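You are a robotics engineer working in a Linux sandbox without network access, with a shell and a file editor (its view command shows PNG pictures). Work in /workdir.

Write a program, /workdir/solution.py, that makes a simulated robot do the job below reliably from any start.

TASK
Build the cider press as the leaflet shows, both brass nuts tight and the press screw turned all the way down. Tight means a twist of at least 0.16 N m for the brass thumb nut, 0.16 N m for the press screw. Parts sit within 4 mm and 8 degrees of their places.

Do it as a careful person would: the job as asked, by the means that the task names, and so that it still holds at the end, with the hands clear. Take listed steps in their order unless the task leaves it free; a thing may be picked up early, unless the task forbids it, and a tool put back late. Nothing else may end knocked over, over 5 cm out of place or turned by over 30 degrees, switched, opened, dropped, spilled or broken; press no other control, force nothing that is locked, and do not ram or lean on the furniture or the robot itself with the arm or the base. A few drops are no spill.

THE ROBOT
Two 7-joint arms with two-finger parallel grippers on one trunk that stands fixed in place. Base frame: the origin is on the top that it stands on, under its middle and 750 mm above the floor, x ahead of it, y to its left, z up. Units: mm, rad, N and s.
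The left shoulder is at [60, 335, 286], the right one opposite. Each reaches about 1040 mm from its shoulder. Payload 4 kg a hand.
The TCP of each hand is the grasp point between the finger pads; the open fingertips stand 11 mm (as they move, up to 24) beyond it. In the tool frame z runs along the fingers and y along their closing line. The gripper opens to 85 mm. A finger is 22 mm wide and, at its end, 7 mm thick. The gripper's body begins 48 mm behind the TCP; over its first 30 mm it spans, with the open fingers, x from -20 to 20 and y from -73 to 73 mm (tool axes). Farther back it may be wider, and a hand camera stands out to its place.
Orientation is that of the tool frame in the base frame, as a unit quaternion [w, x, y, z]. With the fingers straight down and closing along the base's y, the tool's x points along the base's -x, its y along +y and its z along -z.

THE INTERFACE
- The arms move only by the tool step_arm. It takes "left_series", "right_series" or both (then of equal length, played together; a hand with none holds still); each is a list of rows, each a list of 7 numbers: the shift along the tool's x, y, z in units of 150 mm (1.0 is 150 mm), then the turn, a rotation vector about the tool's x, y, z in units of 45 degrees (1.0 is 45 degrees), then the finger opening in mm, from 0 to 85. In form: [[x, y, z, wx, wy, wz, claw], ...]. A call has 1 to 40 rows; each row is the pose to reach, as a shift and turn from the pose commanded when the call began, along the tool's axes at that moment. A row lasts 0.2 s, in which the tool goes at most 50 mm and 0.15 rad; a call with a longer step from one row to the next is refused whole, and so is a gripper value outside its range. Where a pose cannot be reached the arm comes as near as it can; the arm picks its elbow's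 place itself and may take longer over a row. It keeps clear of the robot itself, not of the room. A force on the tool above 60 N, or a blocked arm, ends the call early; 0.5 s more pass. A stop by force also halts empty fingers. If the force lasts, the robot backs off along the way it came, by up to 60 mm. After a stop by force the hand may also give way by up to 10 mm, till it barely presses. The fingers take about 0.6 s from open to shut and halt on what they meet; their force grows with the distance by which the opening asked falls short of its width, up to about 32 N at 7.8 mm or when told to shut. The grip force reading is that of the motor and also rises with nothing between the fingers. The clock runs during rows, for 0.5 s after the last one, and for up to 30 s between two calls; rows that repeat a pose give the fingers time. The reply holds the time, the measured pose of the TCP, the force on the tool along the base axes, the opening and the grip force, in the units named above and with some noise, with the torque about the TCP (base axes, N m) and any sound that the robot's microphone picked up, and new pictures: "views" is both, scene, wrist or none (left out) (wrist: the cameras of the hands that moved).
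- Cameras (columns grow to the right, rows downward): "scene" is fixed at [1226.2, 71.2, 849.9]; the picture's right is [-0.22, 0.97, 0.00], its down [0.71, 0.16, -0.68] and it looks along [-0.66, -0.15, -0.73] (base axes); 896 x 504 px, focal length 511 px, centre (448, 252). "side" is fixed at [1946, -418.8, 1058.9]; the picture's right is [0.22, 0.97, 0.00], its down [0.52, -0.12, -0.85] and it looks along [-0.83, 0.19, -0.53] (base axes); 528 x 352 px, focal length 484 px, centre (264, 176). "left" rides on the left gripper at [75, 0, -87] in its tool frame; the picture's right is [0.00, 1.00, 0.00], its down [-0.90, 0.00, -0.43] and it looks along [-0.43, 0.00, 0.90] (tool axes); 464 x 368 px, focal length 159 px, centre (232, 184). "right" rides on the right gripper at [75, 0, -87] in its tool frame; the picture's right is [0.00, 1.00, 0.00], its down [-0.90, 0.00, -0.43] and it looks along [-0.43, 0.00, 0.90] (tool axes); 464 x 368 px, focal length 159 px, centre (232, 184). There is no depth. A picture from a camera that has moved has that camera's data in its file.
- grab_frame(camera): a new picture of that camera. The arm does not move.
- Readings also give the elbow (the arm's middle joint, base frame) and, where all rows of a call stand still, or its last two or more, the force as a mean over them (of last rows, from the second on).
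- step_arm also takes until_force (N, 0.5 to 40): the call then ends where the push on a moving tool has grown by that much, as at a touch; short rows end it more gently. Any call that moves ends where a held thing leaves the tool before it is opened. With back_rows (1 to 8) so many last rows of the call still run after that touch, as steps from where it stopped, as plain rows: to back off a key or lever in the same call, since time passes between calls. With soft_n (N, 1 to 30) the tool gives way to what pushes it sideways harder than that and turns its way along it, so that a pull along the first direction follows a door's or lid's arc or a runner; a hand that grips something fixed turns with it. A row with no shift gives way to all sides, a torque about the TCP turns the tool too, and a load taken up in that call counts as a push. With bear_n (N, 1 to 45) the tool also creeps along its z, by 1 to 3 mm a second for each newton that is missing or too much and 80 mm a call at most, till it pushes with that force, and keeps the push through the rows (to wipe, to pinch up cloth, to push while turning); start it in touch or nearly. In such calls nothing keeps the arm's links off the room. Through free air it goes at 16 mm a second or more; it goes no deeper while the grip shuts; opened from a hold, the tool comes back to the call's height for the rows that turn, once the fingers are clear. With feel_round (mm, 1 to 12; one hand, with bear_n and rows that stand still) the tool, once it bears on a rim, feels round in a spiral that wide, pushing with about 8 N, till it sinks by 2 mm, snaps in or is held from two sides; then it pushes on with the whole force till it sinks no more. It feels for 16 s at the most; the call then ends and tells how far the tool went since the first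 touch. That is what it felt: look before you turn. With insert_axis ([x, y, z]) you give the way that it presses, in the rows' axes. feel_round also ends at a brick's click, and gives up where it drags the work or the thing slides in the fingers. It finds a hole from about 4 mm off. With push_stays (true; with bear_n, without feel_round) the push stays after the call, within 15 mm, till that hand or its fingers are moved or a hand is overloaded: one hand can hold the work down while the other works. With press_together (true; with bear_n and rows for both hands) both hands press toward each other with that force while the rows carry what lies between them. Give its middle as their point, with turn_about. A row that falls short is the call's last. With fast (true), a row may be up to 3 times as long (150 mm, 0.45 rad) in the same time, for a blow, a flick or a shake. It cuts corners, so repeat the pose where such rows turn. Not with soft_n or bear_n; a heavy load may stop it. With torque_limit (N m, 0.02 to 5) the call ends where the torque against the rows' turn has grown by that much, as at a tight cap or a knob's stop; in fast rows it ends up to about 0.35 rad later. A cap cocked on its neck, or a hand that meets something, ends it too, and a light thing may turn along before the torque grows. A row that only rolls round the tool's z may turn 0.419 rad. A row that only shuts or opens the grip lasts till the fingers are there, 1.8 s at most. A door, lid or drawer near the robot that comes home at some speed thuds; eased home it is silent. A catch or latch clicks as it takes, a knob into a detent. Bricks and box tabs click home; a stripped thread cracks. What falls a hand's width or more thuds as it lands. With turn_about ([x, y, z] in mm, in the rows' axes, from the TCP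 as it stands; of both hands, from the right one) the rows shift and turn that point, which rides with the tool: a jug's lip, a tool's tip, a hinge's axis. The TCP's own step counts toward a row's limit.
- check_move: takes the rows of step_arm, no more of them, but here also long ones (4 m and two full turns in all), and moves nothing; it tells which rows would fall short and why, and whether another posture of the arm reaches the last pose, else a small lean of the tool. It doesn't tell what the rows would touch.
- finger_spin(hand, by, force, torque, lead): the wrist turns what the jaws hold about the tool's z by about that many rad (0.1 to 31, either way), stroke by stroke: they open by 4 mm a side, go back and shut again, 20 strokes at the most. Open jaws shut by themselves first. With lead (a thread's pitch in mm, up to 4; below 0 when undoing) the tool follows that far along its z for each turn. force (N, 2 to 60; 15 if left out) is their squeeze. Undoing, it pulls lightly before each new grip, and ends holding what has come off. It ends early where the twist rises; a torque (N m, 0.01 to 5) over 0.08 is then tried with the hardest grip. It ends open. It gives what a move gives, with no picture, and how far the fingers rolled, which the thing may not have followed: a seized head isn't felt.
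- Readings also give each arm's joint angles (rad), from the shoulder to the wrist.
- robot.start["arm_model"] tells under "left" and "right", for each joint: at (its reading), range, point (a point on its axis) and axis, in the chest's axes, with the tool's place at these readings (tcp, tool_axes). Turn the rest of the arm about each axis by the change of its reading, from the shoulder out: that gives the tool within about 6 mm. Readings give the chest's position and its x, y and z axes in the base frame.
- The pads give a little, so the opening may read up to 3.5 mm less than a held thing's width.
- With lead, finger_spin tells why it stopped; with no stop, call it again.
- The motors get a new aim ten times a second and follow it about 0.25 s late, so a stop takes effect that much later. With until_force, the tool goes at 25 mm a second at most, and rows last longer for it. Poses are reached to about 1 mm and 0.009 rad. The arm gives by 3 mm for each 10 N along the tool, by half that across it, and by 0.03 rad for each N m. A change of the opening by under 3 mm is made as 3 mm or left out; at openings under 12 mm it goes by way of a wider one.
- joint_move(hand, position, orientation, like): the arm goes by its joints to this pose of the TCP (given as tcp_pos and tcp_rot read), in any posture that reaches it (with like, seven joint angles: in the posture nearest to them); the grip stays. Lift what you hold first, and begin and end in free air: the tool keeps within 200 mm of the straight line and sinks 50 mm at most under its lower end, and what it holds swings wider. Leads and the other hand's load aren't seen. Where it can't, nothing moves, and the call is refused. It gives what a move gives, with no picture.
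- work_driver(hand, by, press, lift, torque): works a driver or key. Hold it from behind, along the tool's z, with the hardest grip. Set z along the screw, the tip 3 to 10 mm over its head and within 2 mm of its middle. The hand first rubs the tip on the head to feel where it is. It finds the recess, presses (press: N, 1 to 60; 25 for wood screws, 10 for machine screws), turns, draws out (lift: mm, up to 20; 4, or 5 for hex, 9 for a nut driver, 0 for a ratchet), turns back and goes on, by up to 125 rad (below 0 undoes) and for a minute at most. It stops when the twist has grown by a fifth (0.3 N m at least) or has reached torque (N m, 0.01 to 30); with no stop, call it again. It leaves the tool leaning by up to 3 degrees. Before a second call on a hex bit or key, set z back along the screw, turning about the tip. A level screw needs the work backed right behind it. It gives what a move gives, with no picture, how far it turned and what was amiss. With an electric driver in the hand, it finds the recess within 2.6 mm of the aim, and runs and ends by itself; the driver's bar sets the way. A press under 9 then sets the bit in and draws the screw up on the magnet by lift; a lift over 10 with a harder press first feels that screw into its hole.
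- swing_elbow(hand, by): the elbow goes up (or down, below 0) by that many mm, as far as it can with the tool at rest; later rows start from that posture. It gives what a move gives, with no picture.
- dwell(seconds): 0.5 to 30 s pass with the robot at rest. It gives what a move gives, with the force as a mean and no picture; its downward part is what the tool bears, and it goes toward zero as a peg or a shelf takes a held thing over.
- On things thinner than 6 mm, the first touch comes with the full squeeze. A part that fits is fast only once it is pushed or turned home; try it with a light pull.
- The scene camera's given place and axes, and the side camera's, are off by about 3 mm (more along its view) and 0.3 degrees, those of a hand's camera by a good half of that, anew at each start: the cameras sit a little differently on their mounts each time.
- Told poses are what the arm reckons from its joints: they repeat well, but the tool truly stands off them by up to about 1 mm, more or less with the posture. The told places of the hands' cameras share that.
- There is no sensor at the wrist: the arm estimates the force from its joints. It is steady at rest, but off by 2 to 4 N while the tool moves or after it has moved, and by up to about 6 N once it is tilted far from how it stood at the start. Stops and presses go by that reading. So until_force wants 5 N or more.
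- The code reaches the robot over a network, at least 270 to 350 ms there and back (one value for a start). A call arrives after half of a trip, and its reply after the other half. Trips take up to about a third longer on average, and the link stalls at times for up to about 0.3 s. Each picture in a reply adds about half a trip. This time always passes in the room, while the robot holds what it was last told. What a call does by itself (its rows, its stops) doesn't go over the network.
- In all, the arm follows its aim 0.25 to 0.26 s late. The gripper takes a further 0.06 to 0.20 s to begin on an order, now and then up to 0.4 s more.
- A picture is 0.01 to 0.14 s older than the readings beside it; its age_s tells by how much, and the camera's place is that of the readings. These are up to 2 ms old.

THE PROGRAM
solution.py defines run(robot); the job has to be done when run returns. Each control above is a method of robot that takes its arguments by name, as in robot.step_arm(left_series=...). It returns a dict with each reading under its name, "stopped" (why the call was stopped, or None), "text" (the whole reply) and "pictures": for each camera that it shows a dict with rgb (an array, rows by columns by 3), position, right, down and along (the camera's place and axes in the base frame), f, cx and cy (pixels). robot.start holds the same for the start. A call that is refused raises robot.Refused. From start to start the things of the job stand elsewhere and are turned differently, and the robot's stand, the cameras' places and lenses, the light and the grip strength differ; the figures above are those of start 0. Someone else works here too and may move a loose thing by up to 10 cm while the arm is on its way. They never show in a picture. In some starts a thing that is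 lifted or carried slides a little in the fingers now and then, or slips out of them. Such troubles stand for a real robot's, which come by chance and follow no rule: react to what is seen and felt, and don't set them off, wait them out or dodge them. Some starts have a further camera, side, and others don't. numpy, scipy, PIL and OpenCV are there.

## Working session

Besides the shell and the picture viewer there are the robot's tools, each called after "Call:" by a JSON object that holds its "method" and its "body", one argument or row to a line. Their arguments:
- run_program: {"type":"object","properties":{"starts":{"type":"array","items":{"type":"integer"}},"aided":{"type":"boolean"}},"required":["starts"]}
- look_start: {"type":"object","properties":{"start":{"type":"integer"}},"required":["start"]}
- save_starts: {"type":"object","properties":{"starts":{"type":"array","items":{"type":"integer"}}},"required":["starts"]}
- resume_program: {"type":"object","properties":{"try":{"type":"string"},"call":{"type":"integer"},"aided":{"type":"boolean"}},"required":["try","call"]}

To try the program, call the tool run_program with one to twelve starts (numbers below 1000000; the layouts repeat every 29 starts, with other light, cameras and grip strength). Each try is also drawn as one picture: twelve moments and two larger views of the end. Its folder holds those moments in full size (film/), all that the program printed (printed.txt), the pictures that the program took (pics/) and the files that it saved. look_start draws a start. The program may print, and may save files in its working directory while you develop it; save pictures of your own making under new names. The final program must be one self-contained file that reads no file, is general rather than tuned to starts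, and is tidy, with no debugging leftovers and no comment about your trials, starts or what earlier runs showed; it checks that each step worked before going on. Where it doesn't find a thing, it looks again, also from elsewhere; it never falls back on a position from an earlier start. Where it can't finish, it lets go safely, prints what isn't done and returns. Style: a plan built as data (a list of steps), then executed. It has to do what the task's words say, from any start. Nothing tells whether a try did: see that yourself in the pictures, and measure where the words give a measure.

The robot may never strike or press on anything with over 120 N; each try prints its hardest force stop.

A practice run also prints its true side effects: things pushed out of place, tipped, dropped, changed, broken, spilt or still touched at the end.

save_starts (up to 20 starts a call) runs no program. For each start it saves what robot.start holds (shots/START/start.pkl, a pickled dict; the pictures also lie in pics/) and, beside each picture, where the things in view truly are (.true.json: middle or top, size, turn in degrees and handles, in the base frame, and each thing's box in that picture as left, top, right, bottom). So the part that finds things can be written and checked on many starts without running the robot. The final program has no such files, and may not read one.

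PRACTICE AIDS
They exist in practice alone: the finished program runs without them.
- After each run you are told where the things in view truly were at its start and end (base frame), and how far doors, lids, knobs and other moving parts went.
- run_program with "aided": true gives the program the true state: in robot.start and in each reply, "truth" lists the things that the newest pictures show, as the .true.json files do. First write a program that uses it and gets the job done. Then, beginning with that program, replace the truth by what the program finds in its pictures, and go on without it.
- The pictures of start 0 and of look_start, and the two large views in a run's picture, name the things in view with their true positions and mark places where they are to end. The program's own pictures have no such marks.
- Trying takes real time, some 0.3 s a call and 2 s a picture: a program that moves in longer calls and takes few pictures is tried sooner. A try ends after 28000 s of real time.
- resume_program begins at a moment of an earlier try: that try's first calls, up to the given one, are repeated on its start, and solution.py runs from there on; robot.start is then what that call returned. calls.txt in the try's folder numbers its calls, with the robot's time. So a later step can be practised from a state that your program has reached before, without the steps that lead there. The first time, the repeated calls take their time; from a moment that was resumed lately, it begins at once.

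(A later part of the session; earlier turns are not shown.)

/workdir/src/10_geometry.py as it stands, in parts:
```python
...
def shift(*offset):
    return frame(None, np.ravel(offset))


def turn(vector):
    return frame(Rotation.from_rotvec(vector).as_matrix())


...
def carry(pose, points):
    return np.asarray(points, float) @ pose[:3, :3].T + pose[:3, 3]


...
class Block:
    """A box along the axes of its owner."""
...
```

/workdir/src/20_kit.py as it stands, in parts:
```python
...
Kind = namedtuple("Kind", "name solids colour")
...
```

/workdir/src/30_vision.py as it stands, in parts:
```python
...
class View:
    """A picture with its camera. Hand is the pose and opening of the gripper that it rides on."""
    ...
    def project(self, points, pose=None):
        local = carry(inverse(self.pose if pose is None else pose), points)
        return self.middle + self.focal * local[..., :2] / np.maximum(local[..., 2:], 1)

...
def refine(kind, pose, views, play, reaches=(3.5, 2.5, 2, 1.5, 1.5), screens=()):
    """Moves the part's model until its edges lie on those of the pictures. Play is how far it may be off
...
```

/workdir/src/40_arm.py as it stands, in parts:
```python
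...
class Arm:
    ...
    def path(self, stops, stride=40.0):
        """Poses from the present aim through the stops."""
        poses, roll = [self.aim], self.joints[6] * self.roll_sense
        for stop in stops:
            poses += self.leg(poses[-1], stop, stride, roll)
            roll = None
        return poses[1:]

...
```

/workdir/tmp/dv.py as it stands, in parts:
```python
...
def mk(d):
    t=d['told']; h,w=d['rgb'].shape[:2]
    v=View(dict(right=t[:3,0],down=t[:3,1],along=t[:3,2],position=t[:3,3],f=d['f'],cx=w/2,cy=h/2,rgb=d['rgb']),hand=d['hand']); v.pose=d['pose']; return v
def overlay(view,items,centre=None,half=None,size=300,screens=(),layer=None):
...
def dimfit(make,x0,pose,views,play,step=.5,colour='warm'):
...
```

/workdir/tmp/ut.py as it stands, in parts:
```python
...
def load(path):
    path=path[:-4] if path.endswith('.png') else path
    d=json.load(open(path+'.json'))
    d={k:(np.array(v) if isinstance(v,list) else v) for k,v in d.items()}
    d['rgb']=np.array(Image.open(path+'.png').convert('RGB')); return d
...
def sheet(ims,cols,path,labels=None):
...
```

```bash
cd /workdir; python - <<'E'
import pickle,numpy as np
np.set_printoptions(precision=2,suppress=True,linewidth=200)
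for k in range(29):
    s=pickle.load(open(f'shots/{k}/start.pkl','rb'))
    print(k,*[x for a in('left','right') for x in (np.round(s[a+'_tcp_pos']).astype(int),np.array(s[a+'_joint angles']))], 'side' in s['pictures'])
E
head -12 runs/014_start3/calls.txt | tr '\n' ';'
```

```text
0 [443 124 314] [ 0.04  0.38 -0.65  1.45  0.23  1.39  2.43] [ 452 -302  323] [-0.81  0.58 -1.47  1.55  0.58  1.53  2.48] True
1 [482 251 321] [-0.5   0.49 -1.09  1.45  0.43  1.47  2.55] [ 499 -336  244] [ 0.61  0.47  0.93  1.64 -0.39  1.24 -2.74] True
2 [440 135 314] [ 0.01  0.36 -0.66  1.48  0.22  1.38  2.46] [ 459 -292  284] [-0.76  0.7  -1.53  1.62  0.71  1.5   2.33] True
3 [436 145 348] [-0.05  0.33 -0.72  1.41  0.22  1.48  2.48] [ 498 -335  244] [-0.77  0.89 -1.56  1.59  0.89  1.55  2.34] True
4 [449  96 270] [ 0.23  0.42 -0.46  1.49  0.19  1.27  2.43] [ 490 -356  260] [ 0.69  0.51  1.17  1.64 -0.48  1.32 -2.59] True
5 [541  46 311] [ 0.41  0.64 -0.27  0.97  0.16  1.55  2.51] [ 456 -296  299] [-0.78  0.66 -1.51  1.6   0.66  1.51  2.39] True
6 [359 113 364] [ 0.29  0.15 -0.4   1.52  0.06  1.48  2.45] [ 452 -303  306] [-0.81  0.64 -1.52  1.59  0.64  1.52  2.41] True
7 [453  77 361] [ 0.4   0.39 -0.28  1.21  0.1   1.55  2.48] [ 412 -204  356] [-0.53  0.34 -1.21  1.52  0.32  1.5   2.46] True
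8 [536  91 268] [ 0.19  0.62 -0.51  1.2   0.29  1.4   2.46] [ 444 -314  318] [-0.87  0.6  -1.53  1.59  0.6   1.53  2.46] True
9 [420 185 346] [-0.13  0.24 -0.66  1.51  0.15  1.44  2.61] [ 498 -335  244] [ 0.53  0.43  0.79  1.64 -0.32  1.21 -2.81] True
10 [457  56 369] [ 0.58  0.41 -0.04  1.14  0.02  1.59  2.53] [ 386 -250  355] [ 2.18 -0.53  1.34  1.67  0.51  1.59  2.28] True
11 [433 156 292] [-0.05  0.34 -0.67  1.58  0.21  1.3   2.49] [ 499 -336  293] [ 0.63  0.42  0.96  1.53 -0.35  1.37 -2.78] True
12 [405 218 345] [-0.67  0.43 -1.44  1.58  0.43  1.51  2.35] [ 499 -336  244] [-0.43  0.44 -0.61  1.6   0.27  1.19  2.91] True
13 [366  87 334] [ 0.45  0.21 -0.27  1.54  0.06  1.4   2.41] [ 374 -267  319] [ 2.09 -0.55  1.31  1.81  0.53  1.5   2.28] True
14 [369  74 354] [ 0.47  0.23 -0.29  1.46  0.07  1.47  2.39] [ 513 -357  270] [ 0.65  0.56  1.16  1.54 -0.52  1.39 -2.59] True
15 [418 188 288] [-0.22  0.29 -0.77  1.67  0.21  1.26  2.55] [ 499 -336  288] [ 0.74  0.52  1.22  1.55 -0.49  1.42 -2.64] True
16 [537  82 286] [ 0.25  0.61 -0.45  1.13  0.26  1.45  2.48] [ 456 -297  304] [-0.79  0.64 -1.5   1.59  0.64  1.51  2.4 ] True
17 [443 122 276] [ 0.09  0.39 -0.58  1.54  0.22  1.27  2.44] [ 414 -352  334] [ 1.96 -0.57  1.41  1.68  0.56  1.56  2.56] True
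18 [366  87 346] [ 0.4   0.21 -0.34  1.51  0.07  1.43  2.4 ] [ 418 -349  264] [ 1.02  0.48  1.55  1.85 -0.5   1.32 -2.47] True
19 [538  81 320] [ 0.2   0.63 -0.58  1.03  0.33  1.57  2.44] [ 471 -271  283] [-0.64  0.58 -1.28  1.58  0.56  1.41  2.45] True
20 [452  82 344] [ 0.37  0.39 -0.3   1.28  0.11  1.5   2.49] [ 382 -256  354] [ 2.14 -0.53  1.31  1.69  0.51  1.59  2.29] True
21 [368  80 349] [ 0.48  0.21 -0.26  1.49  0.05  1.45  2.41] [ 499 -336  244] [-0.77  0.84 -1.49  1.59  0.84  1.5   2.39] True
22 [435 148 276] [-0.04  0.37 -0.69  1.6   0.24  1.26  2.45] [ 418 -192  337] [-0.4   0.32 -1.04  1.54  0.28  1.44  2.48] True
23 [452  86 337] [ 0.33  0.39 -0.34  1.31  0.13  1.47  2.48] [ 365 -280  360] [ 2.01 -0.53  1.21  1.72  0.5   1.62  2.31] True
24 [422 183 312] [-0.17  0.28 -0.73  1.59  0.19  1.34  2.56] [ 500 -335  245] [ 0.77  0.61  1.27  1.64 -0.59  1.34 -2.54] True
25 [423 181 324] [-0.23  0.29 -0.81  1.56  0.21  1.38  2.53] [ 499 -335  244] [ 0.76  0.6   1.26  1.64 -0.58  1.34 -2.55] True
26 [441 132 310] [ 0.01  0.37 -0.67  1.48  0.23  1.38  2.44] [ 451 -304  282] [-0.81  0.72 -1.57  1.65  0.72  1.51  2.33] True
27 [369  72 360] [ 0.55  0.22 -0.19  1.44  0.04  1.48  2.41] [ 456 -296  344] [-0.76  0.51 -1.36  1.48  0.5   1.55  2.56] True
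28 [368  80 330] [ 0.44  0.23 -0.31  1.54  0.07  1.39  2.39] [ 473 -268  339] [-0.62  0.53 -1.29  1.43  0.51  1.55  2.5 ] True
1 5.3 s step_arm;2 10.2 s step_arm;3 15.1 s step_arm;4 17.1 s step_arm;5 22.1 s step_arm;6 27.0 s step_arm;7 28.6 s step_arm;8 31.1 s swing_elbow;9 33.3 s step_arm;10 37.9 s step_arm;11 42.5 s step_arm;12 46.3 s step_arm;
```

```bash
cd /workdir
python - <<'E'
import sys; sys.path.insert(0,'tmp')
from ut import *
ims=[Image.open(f).convert('RGB').crop((330,60,760,490)).resize((370,370)) for f in (sorted(glob.glob('runs/011_start0/film/*'))[0],sorted(glob.glob('runs/011_start0/film/*'))[-1])]
print(Image.open(sorted(glob.glob('runs/011_start0/film/*'))[0]).size)
ks=(1,4,6,9,13,14,17,20,23,26)
for k in ks:
    s=pickle.load(open(f'shots/{k}/start.pkl','rb'))
    ims.append(Image.fromarray(s['pictures']['scene']['rgb']).crop((400,10,800,410)).resize((370,370)))
sheet(ims,4,'tmp/a.png',['before','after']+list(ks))
E
```

```text
(640, 400)
```

View /workdir/tmp/a.png

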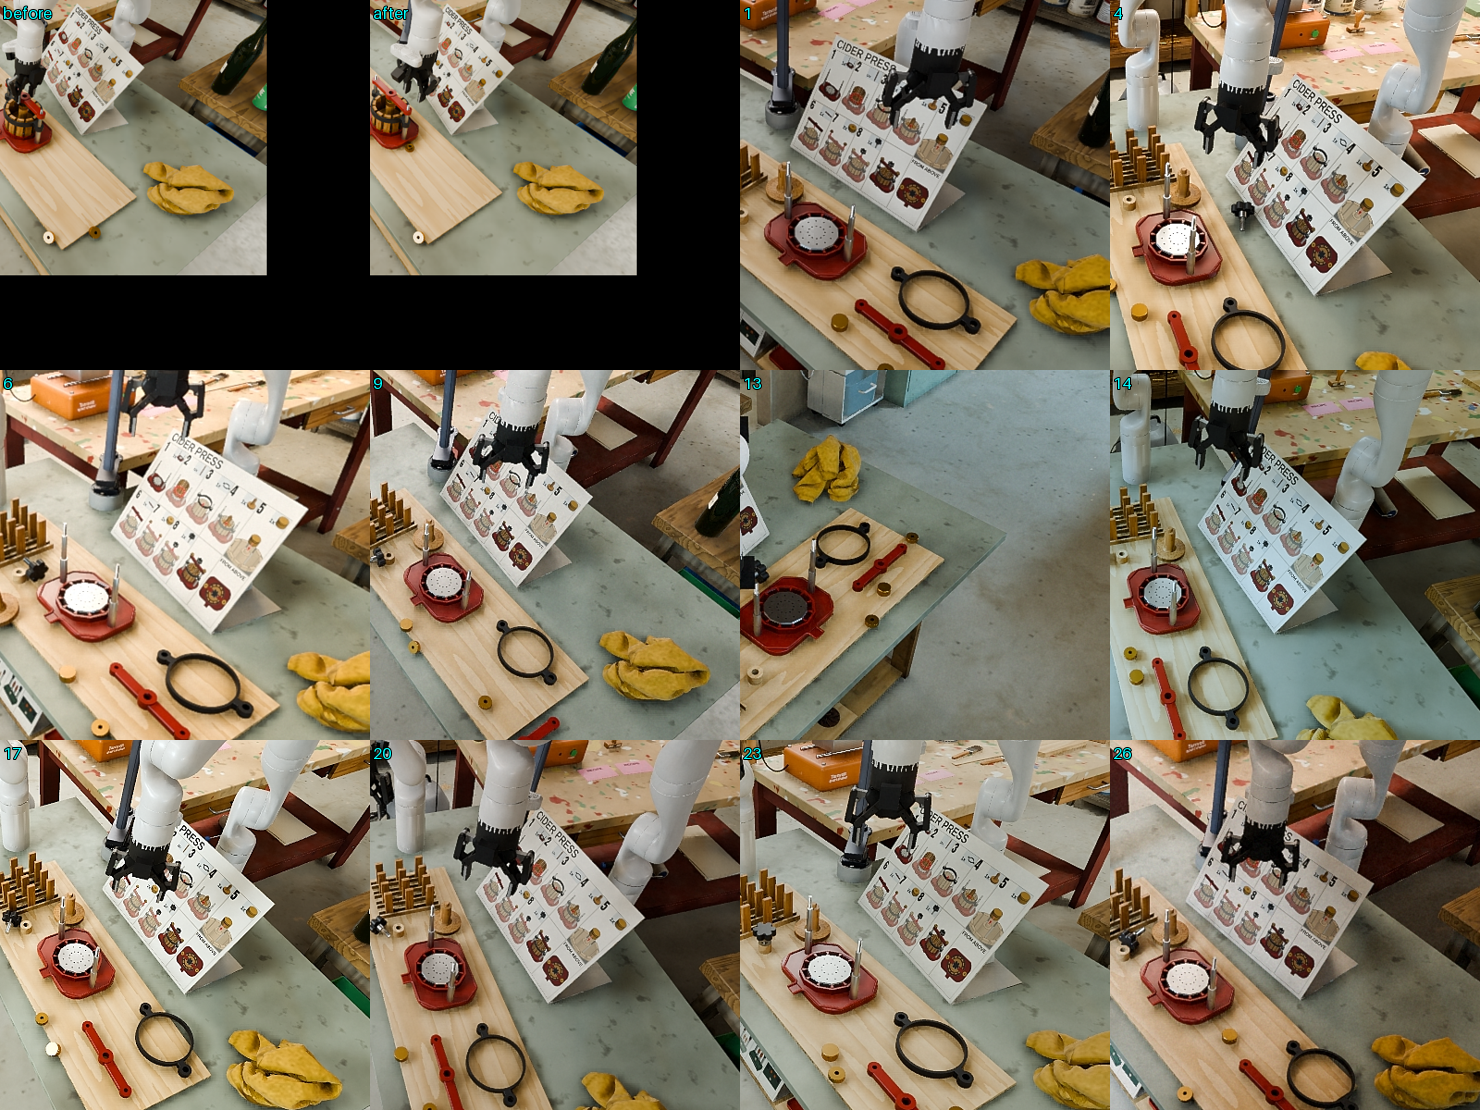

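```bash
cd /workdir; python - <<'E'
import sys; sys.path.insert(0,'tmp')
from dv import *
from ut import *
F=sorted(glob.glob('runs/011_start0/film/*'))
a,b=[np.array(Image.open(f).convert('RGB')).astype(int) for f in (F[0],F[-1])]
ims=[Image.fromarray(np.clip(128+(a-b)*2,0,255).astype('u1')).crop((240,60,640,400)).resize((740,629))]
p=load(glob.glob('runs/009_start0/pics/218_scene.png')[0])
ims.append(Image.fromarray(p['rgb']).crop((500,60,720,290)).resize((660,690),Image.BICUBIC))
sheet(ims,2,'tmp/a.png')
E
```

```text
(no output)
```

View /workdir/tmp/a.png

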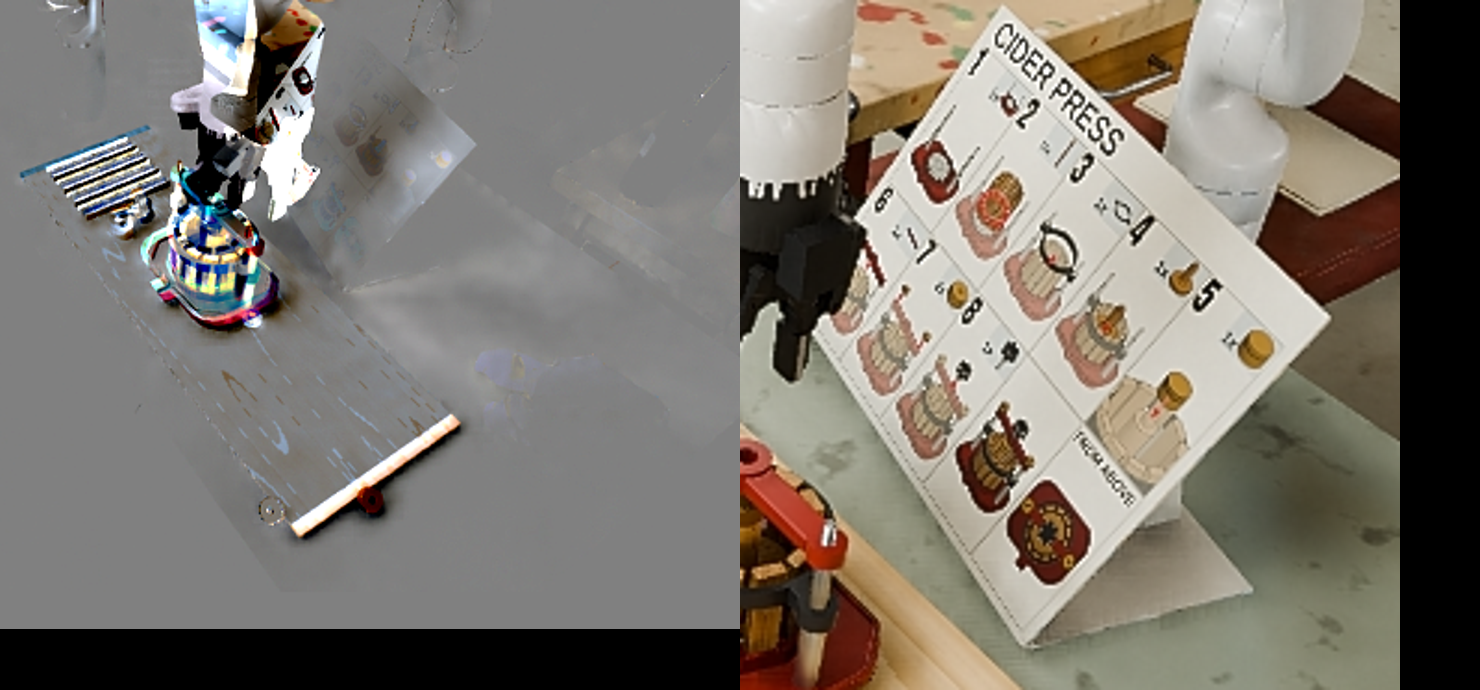

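```bash
cd /workdir; df -h . | tail -1
python - <<'E'
import sys; sys.path.insert(0,'tmp')
from dv import *
from ut import *
# leaflet size from corners in scene + edge fit
p=load(glob.glob('runs/009_start0/pics/218_scene.png')[0]); v=View(p)
px=np.array([(1004,6),(1331,315),(1025,647)],float); px=np.c_[500+(px[:,0]-740)/3,60+px[:,1]/3]-.5
V=pickle.load(open('runs/006_start0/data.pkl','rb'))
hv=[mk(d) for d in V['left'][2]]+[mk(d) for d in V['right'][2]]
def pose(x): return shift(x[0],x[1],0)@turn(Z*x[2])@turn(-X*x[3])
def res(x):
    W,H=x[4:6]; return np.r_[(v.project(carry(pose(x),[(-W/2,0,H),(W/2,0,H),(W/2,0,0)]))-px).ravel()]
r=optimize.least_squares(res,[350,120,.78,.7,300,300]); print(r.x,r.fun)
x=r.x
best=None
def mkk(y): return [Block((-y[0]/2,y[0]/2),(0,2),(0,y[1]))]
y,b,P=dimfit(mkk,x[4:6],refine(Kind('l',mkk(x[4:6]),None),pose(x),[v]+hv,[5,5,3,.03,.01,.03],(6,4,3,2)).pose,[v]+hv,[3,3,3,.02,.01,.02],step=2,colour=None)
print(y,b,P,np.degrees(np.arccos(P[2,2])))
sheet([overlay(w,[(mkk(y),P)],size=370,half=230,centre=None) for w in [v]+hv[:7]],4,'tmp/a.png')
E
```

```text
/dev/vda        252G  1.9G   80G   3% /
[276.31 114.3    0.54   0.52 417.74 303.29] [0. 0. 0. 0. 0. 0.]
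[421.74 303.29] 0.7868837508355793 [[  0.86  -0.44  -0.24 279.89]
 [  0.5    0.76   0.41 115.04]
 [  0.    -0.48   0.88   2.45]
 [  0.     0.     0.     1.  ]] 28.59958632219573
```

View /workdir/tmp/a.png

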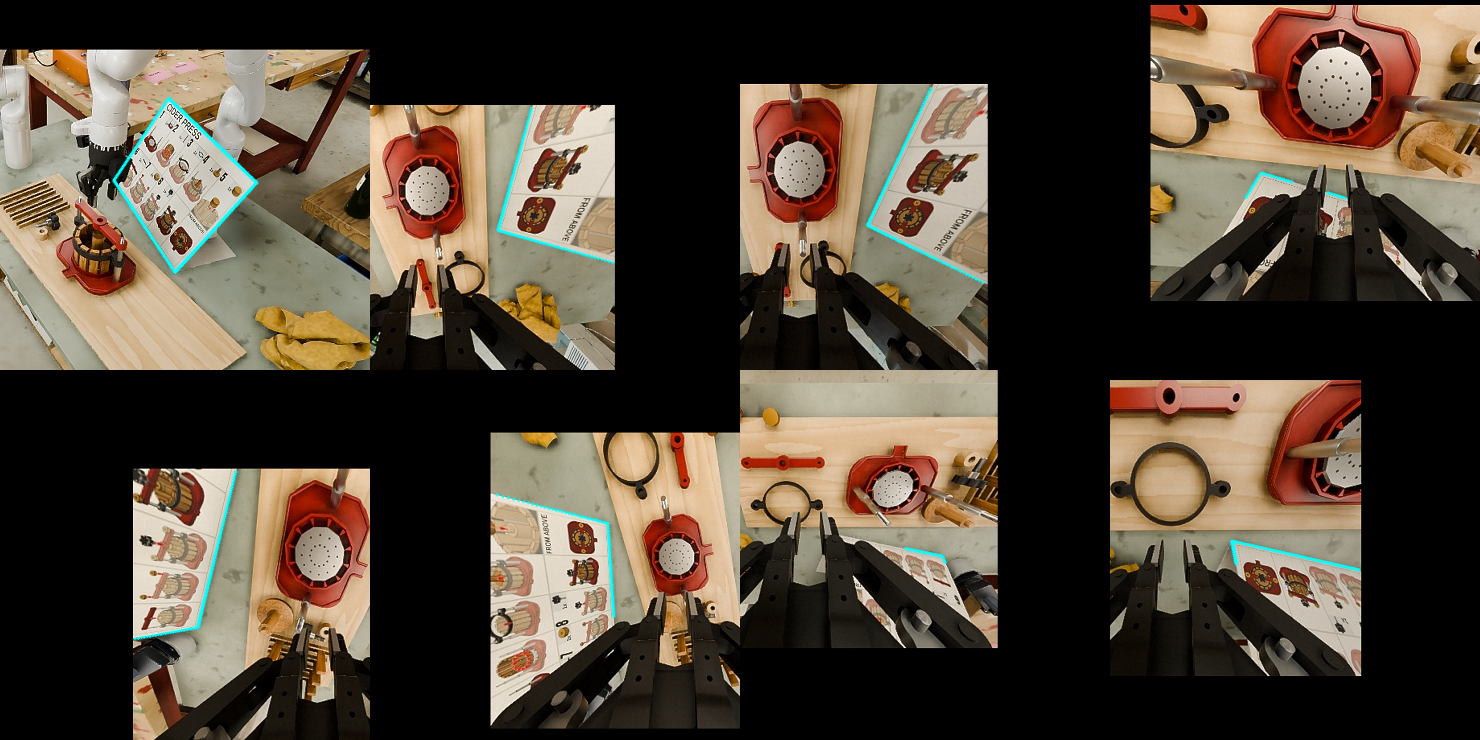

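```bash
cd /workdir && ls -la . src tmp | head -120 && cat build.sh && wc -l src/*
```

```text
.:
total 76
drwxr-xr-x  8 agent agent  4096 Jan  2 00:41 .
drwxr-xr-x 22 root  root   4096 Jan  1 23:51 ..
-rwxr-xr-x  1 agent agent   171 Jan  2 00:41 build.sh
drwxr-xr-x  2 agent agent  4096 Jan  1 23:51 pics
drwxr-xr-x 22 agent agent  4096 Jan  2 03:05 runs
drwxr-xr-x 31 agent agent  4096 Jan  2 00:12 shots
-rw-r--r--  1 agent agent 35705 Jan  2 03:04 solution.py
drwxr-xr-x  2 agent agent  4096 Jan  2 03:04 src
drwxr-xr-x  3 agent agent  4096 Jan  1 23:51 start0
drwxr-xr-x  2 agent agent  4096 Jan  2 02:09 tmp

src:
total 80
drwxr-xr-x 2 agent agent  4096 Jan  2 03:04 .
drwxr-xr-x 8 agent agent  4096 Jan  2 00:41 ..
-rw-r--r-- 1 agent agent  6814 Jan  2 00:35 10_geometry.py
-rw-r--r-- 1 agent agent  3261 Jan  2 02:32 20_kit.py
-rw-r--r-- 1 agent agent 12248 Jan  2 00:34 30_vision.py
-rw-r--r-- 1 agent agent  5462 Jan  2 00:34 40_arm.py
-rw-r--r-- 1 agent agent  1548 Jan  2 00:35 50_bench.py
-rw-r--r-- 1 agent agent  2672 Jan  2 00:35 dev_collect.py
-rw-r--r-- 1 agent agent  3620 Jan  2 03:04 dev_common.py
-rw-r--r-- 1 agent agent  2725 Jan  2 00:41 dev_staves.py
-rw-r--r-- 1 agent agent  3259 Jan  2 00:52 dev_t2.py
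-rw-r--r-- 1 agent agent  3154 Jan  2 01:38 dev_t3.py
-rw-r--r-- 1 agent agent  1420 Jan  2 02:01 dev_t4.py
-rw-r--r-- 1 agent agent  2898 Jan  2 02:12 dev_t5.py
-rw-r--r-- 1 agent agent  3548 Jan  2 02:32 dev_t6.py
-rw-r--r-- 1 agent agent  2752 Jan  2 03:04 dev_t7.py

tmp:
total 35804
drwxr-xr-x 2 agent agent    4096 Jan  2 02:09 .
drwxr-xr-x 8 agent agent    4096 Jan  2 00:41 ..
-rw-r--r-- 1 agent agent 1132574 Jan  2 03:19 a.png
-rw-r--r-- 1 agent agent 1057480 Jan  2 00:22 b.png
-rw-r--r-- 1 agent agent    2664 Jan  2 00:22 cal0.py
-rw-r--r-- 1 agent agent     240 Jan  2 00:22 cal_left.npy
-rw-r--r-- 1 agent agent     240 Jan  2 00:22 cal_right.npy
-rw-r--r-- 1 agent agent    2337 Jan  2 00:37 dv.py
-rw-r--r-- 1 agent agent    1444 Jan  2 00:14 lib0.py
-rw-r--r-- 1 agent agent 4074657 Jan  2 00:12 m0.png
-rw-r--r-- 1 agent agent 4185828 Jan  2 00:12 m1.png
-rw-r--r-- 1 agent agent 4376554 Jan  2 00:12 m2.png
-rw-r--r-- 1 agent agent 4252528 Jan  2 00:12 m3.png
-rw-r--r-- 1 agent agent 3751277 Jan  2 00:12 m4.png
-rw-r--r-- 1 agent agent    1716 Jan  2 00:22 meas.py
-rw-r--r-- 1 agent agent 4543242 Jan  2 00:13 o0.png
-rw-r--r-- 1 agent agent 4905778 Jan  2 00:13 o1.png
-rw-r--r-- 1 agent agent 4298860 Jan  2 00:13 o2.png
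-rw-r--r-- 1 agent agent    1102 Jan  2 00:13 ortho.py
-rw-r--r-- 1 agent agent     503 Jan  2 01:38 show.py
-rw-r--r-- 1 agent agent     797 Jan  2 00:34 t_base.py
-rw-r--r-- 1 agent agent    1996 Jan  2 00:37 t_dim.py
-rw-r--r-- 1 agent agent     554 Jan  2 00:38 t_hold.py
-rw-r--r-- 1 agent agent    1376 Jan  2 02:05 t_ns.py
-rw-r--r-- 1 agent agent    1206 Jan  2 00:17 ut.py
-rw-r--r-- 1 agent agent     691 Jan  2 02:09 views.py
#!/bin/bash
cd /workdir; cat src/[1-9][0-9]_*.py $(for f in "$@"; do echo src/dev_$f.py; done) > solution.py; python -c "import ast;ast.parse(open('solution.py').read())"
  186 src/10_geometry.py
   61 src/20_kit.py
  247 src/30_vision.py
  107 src/40_arm.py
   37 src/50_bench.py
   57 src/dev_collect.py
   56 src/dev_common.py
   56 src/dev_staves.py
   60 src/dev_t2.py
   47 src/dev_t3.py
   21 src/dev_t4.py
   41 src/dev_t5.py
   51 src/dev_t6.py
   47 src/dev_t7.py
 1074 total
```

```bash
cd /workdir && cat src/10_geometry.py src/20_kit.py
```

```text
import itertools
from collections import namedtuple

import cv2
import numpy as np
from scipy import ndimage, optimize
from scipy.spatial.transform import Rotation


class Trouble(Exception):
    """A step did not work out."""


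class Lost(Trouble):
    """The hand no longer holds its part."""


# ---------------------------------------------------------------- geometry
# Poses are 4 x 4 matrices; lengths are in mm, angles in rad.

X, Y, Z = np.eye(3)
DEG = np.pi / 180


def frame(axes=None, origin=(0, 0, 0)):
    pose = np.eye(4)
    if axes is not None:
        pose[:3, :3] = axes
    pose[:3, 3] = origin
    return pose


def shift(*offset):
    return frame(None, np.ravel(offset))


def turn(vector):
    return frame(Rotation.from_rotvec(vector).as_matrix())


def twist(values):
    """The pose of a shift and a rotation vector, given as six numbers."""
    return shift(values[:3]) @ turn(values[3:])


def untwist(pose):
    return np.r_[pose[:3, 3], Rotation.from_matrix(pose[:3, :3]).as_rotvec()]


def inverse(pose):
    return frame(pose[:3, :3].T, -pose[:3, :3].T @ pose[:3, 3])


def carry(pose, points):
    return np.asarray(points, float) @ pose[:3, :3].T + pose[:3, 3]


def unit(vectors):
    return vectors / (np.linalg.norm(vectors, axis=-1, keepdims=True) + 1e-12)


def angle_between(a, b):
    return np.arccos(np.clip(unit(a) @ unit(b), -1, 1))


def swing(a, b):
    """The shortest turn that takes direction a to direction b."""
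    return turn(unit(np.cross(a, b)) * angle_between(a, b))


def heading(vector):
    return np.arctan2(vector[1], vector[0])


def circle(radius, angles, z=0.0):
    angles = np.asarray(angles, float)
    return np.stack([radius * np.cos(angles), radius * np.sin(angles), np.full_like(angles, z)], -1)


def pointing_down(yaw):
    """Fingers straight down, the camera's side of the hand toward yaw."""
    return turn(Z * yaw) @ turn(X * np.pi)


def spaced(low, high, step):
    """The middles of even pieces of about this size."""
    count = max(1, int(round((high - low) / step)))
    return low + (np.arange(count) + 0.5) * (high - low) / count


def slab_span(start, way, low, high):
    """Where rays enter and leave the layer between two values of a coordinate."""
    way = np.where(np.abs(way) < 1e-9, 1e-9, way)
    a, b = (low - start) / way, (high - start) / way
    return np.minimum(a, b), np.maximum(a, b)


class Block:
    """A box along the axes of its owner."""

    def __init__(self, x, y, z):
        self.low, self.high = np.sort(np.array([x, y, z], float)).T
        self.middle, self.half = (self.low + self.high) / 2, (self.high - self.low) / 2

    def within(self, other, gap):
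        return np.all(np.abs(self.middle - other.middle) < self.half + other.half + gap)

    def distance(self, points):
        out = np.abs(points - self.middle) - self.half
        return np.linalg.norm(np.maximum(out, 0), axis=-1) + np.minimum(out.max(-1), 0)

    def hides(self, points, eye, margin):
        enter, leave = slab_span(points, eye - points, self.low - margin, self.high + margin)
        return np.maximum(enter.max(1), 0) < np.minimum(leave.min(1), 1)

    def edges(self, eye, step):
        """Points on the edges, and the edges' directions there."""
        for axis in range(3):
            run = spaced(self.low[axis], self.high[axis], step)
            for corner in itertools.product((-1, 1), repeat=2):
                points = np.tile(self.middle + np.insert(corner, axis, 0) * self.half, (len(run), 1))
                points[:, axis] = run
                yield points, np.tile(np.eye(3)[axis], (len(run), 1))

    def skin(self, step):
        ticks = [np.linspace(a, b, int((b - a) / step) + 2) for a, b in zip(self.low, self.high)]
        points = np.stack(np.meshgrid(*ticks), -1).reshape(-1, 3)
        return points[self.distance(points) > -1e-6]


class Round(Block):
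    """A cylinder along the z axis of its owner, bored through if bore is given."""

    def __init__(self, radius, z, at=(0, 0), bore=0.0):
        super().__init__((at[0] - radius, at[0] + radius), (at[1] - radius, at[1] + radius), z)
        self.radius, self.bore, self.z = radius, bore, z
        self.foot = np.array([at[0], at[1], 0.0])

    def distance(self, points):
        local = points - self.foot
        out = np.hypot(local[..., 0], local[..., 1])
        side = np.maximum(out - self.radius, self.bore - out) if self.bore else out - self.radius
        end = np.maximum(self.z[0] - local[..., 2], local[..., 2] - self.z[1])
        return np.hypot(np.maximum(side, 0), np.maximum(end, 0)) + np.minimum(np.maximum(side, end), 0)

    def hides(self, points, eye, margin):
        start, way = points - self.foot, eye - points
        square = (way[:, :2] ** 2).sum(1) + 1e-9
        nearest = -(start[:, :2] * way[:, :2]).sum(1) / square
        miss = (start[:, :2] ** 2).sum(1) - nearest ** 2 * square
        outer, inner = (np.sqrt(np.maximum(r ** 2 - miss, 0) / square)
                        for r in (self.radius + margin, max(self.bore - margin, 0) if self.bore else 0))
        enter, leave = slab_span(start[:, 2], way[:, 2], self.z[0] - margin, self.z[1] + margin)
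        enter = np.maximum(np.maximum(enter, nearest - outer), 0)
        leave = np.minimum(np.minimum(leave, nearest + outer), 1)
        return (enter < leave) & ((enter < nearest - inner) | (leave > nearest + inner))

    def edges(self, eye, step):
        """Points on the rims and on the two outlines seen from the eye, and the directions there."""
        for radius, z in itertools.product(filter(None, (self.radius, self.bore)), self.z):
            angles = spaced(0, 2 * np.pi, min(step / radius, 0.5))
            yield self.foot + circle(radius, angles, z), circle(1, angles + np.pi / 2)
        toward = eye - self.foot
        if np.hypot(*toward[:2]) > self.radius:
            run = spaced(*self.z, step)[:, None] * Z
            for side in (-1, 1):
                angle = heading(toward) + side * np.arccos(self.radius / np.hypot(*toward[:2]))
                yield self.foot + circle(self.radius, angle) + run, np.tile(Z, (len(run), 1))

    def skin(self, step):
        heights = np.linspace(*self.z, int((self.z[1] - self.z[0]) / step) + 2)
        rings = [(self.radius, z) for z in heights]
        rings += itertools.product(spaced(self.bore, self.radius, step), self.z)
        return self.foot + np.concatenate([circle(r, spaced(0, 2 * np.pi, min(step / r, 1)), z) for r, z in rings])


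def distance_to(solids, points):
    return np.min([solid.distance(points) for solid in solids], 0)


def hidden_by(solids, points, eye, margin):
    return np.any([solid.hides(points, eye, margin) for solid in solids], 0)


def skin_of(solids, step):
    return np.concatenate([solid.skin(step) for solid in solids])


# ---------------------------------------------------------------- the kit and the hand
# The press frame lies on the table under the middle of the sieve plate, with x through
# the two posts and the spout toward -y. A loose part's frame lies in the middle of its foot.

BOARD_TOP = 9.0
BOARD = Block((-400, 400), (-156, 134), (0, BOARD_TOP))
SIEVE_TOP = 42.0
SLOT_ANGLES = (15 + 30 * np.arange(12)) * DEG
SIEVE_HOLES = np.concatenate([circle(radius, SLOT_ANGLES, SIEVE_TOP) for radius in (18, 34)])
SLOT_RADIUS, SLOT_FLOOR = 53.0, 27.0
POST_PLACES = ((-86.0, 0.0), (86.0, 0.0))
HOOP_SEAT, BEAM_SEAT, POST_TOP = 92.0, 151.0, 181.0
POSTS = [Round(radius, z, at) for at in POST_PLACES
         for radius, z in ((8, (22, HOOP_SEAT)), (6, (HOOP_SEAT, BEAM_SEAT)), (4, (BEAM_SEAT, POST_TOP)))]
TRAY = [Block((-110, 110), (-42, 42), (9, 29)), Block((-76, 76), (-76, 76), (9, 29)),
        Block((-14, 14), (-100, -76), (9, 29)), Round(67, (9, SIEVE_TOP))]
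TRAY += [Round(36, (9, 29), at) for at in itertools.product((-74, 74), (-41, 41))]
STAND = Round(15.5, (9, 36), (-165, -70), bore=6.75)
RACK_COLUMNS, RACK_ROWS = (-239, -281, -323, -365), (-80, -20, 40)
RAILS = [Block((x + 5.5 * side, x + 11 * side), (-110, 70), (9, 30)) for x in RACK_COLUMNS for side in (-1, 1)]
FIXTURES = [BOARD, STAND] + TRAY + POSTS + RAILS

Kind = namedtuple("Kind", "name solids colour")

STAVE = Kind("stave", [Block((-5, 5), (-11, 11), (0, 88))], "warm")
HOOP = Kind("hoop", [Round(66, (0, 16), bore=61)]
            + [Round(13.25, (0, 16), at, bore=6.45) for at in POST_PLACES]
            + [Block((63 * side, 76 * side), (-7.75, 7.75), (0, 16)) for side in (-1, 1)], "dark")
PLUNGER = Kind("plunger", [Round(45, (0, 12.5)), Round(15, (12.5, 78)), Round(6.5, (78, 88))], "warm")
CAP = Kind("cap", [Round(16, (0, 16))], "warm")
BEAM = Kind("beam", [Round(17, (0, 18), bore=7.75)]
            + [Round(12.75, (0, 14), at, bore=4.25) for at in POST_PLACES]
            + [Block((12 * side, 80 * side), (-10.75, 10.75), (0, 14)) for side in (-1, 1)], "red")
NUT = Kind("nut", [Round(15, (4.5, 15.5), bore=4), Round(8, (0, 4.5), bore=4)], "warm")
SCREW = Kind("screw", [Round(21, (46, 64))]
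             + [Round(8, (46, 64), at[:2]) for at in circle(19, np.arange(6) * 60 * DEG)]
             + [Round(9.5, (32, 46)), Round(5, (0, 32))], "dark")

CAMERA_PLACE = np.array([75.0, 0.0, -87.0])
PAD_THICKNESS = 13.5


def fingertip(width):
    """How far the fingertips stand beyond the TCP at this opening."""
    return np.sqrt(57.15 ** 2 - (width / 2 - 6) ** 2) - 33.0


def finger_solids(width):
    gap, tip, span = width / 2, fingertip(width), 65 + 8 * width / 85
    solids = [Block((-19.5, 19.5), (-span, span), (-95, -46))]
    for side in (-1, 1):
        solids += [Block((-11, 11), (side * gap, side * (gap + PAD_THICKNESS)), (tip - 38, tip)),
                   Block((-14.5, 14.5), (side * gap, side * (gap + 31)), (tip - 52, tip - 36)),
                   Block((-19.5, 19.5), (side * 0.8 * gap, side * min(span, gap + 42)), (-47, tip - 50))]
    return solids


WRIST_SOLIDS = [Round(40, (-150, -92)), Round(46, (-330, -150)), Block((-58, -30), (-19, 19), (-119, -82)),
                Block((38, 101), (-21, 21), (-122, -79)), Block((35, 72), (-46, 46), (-180, -148))]
```

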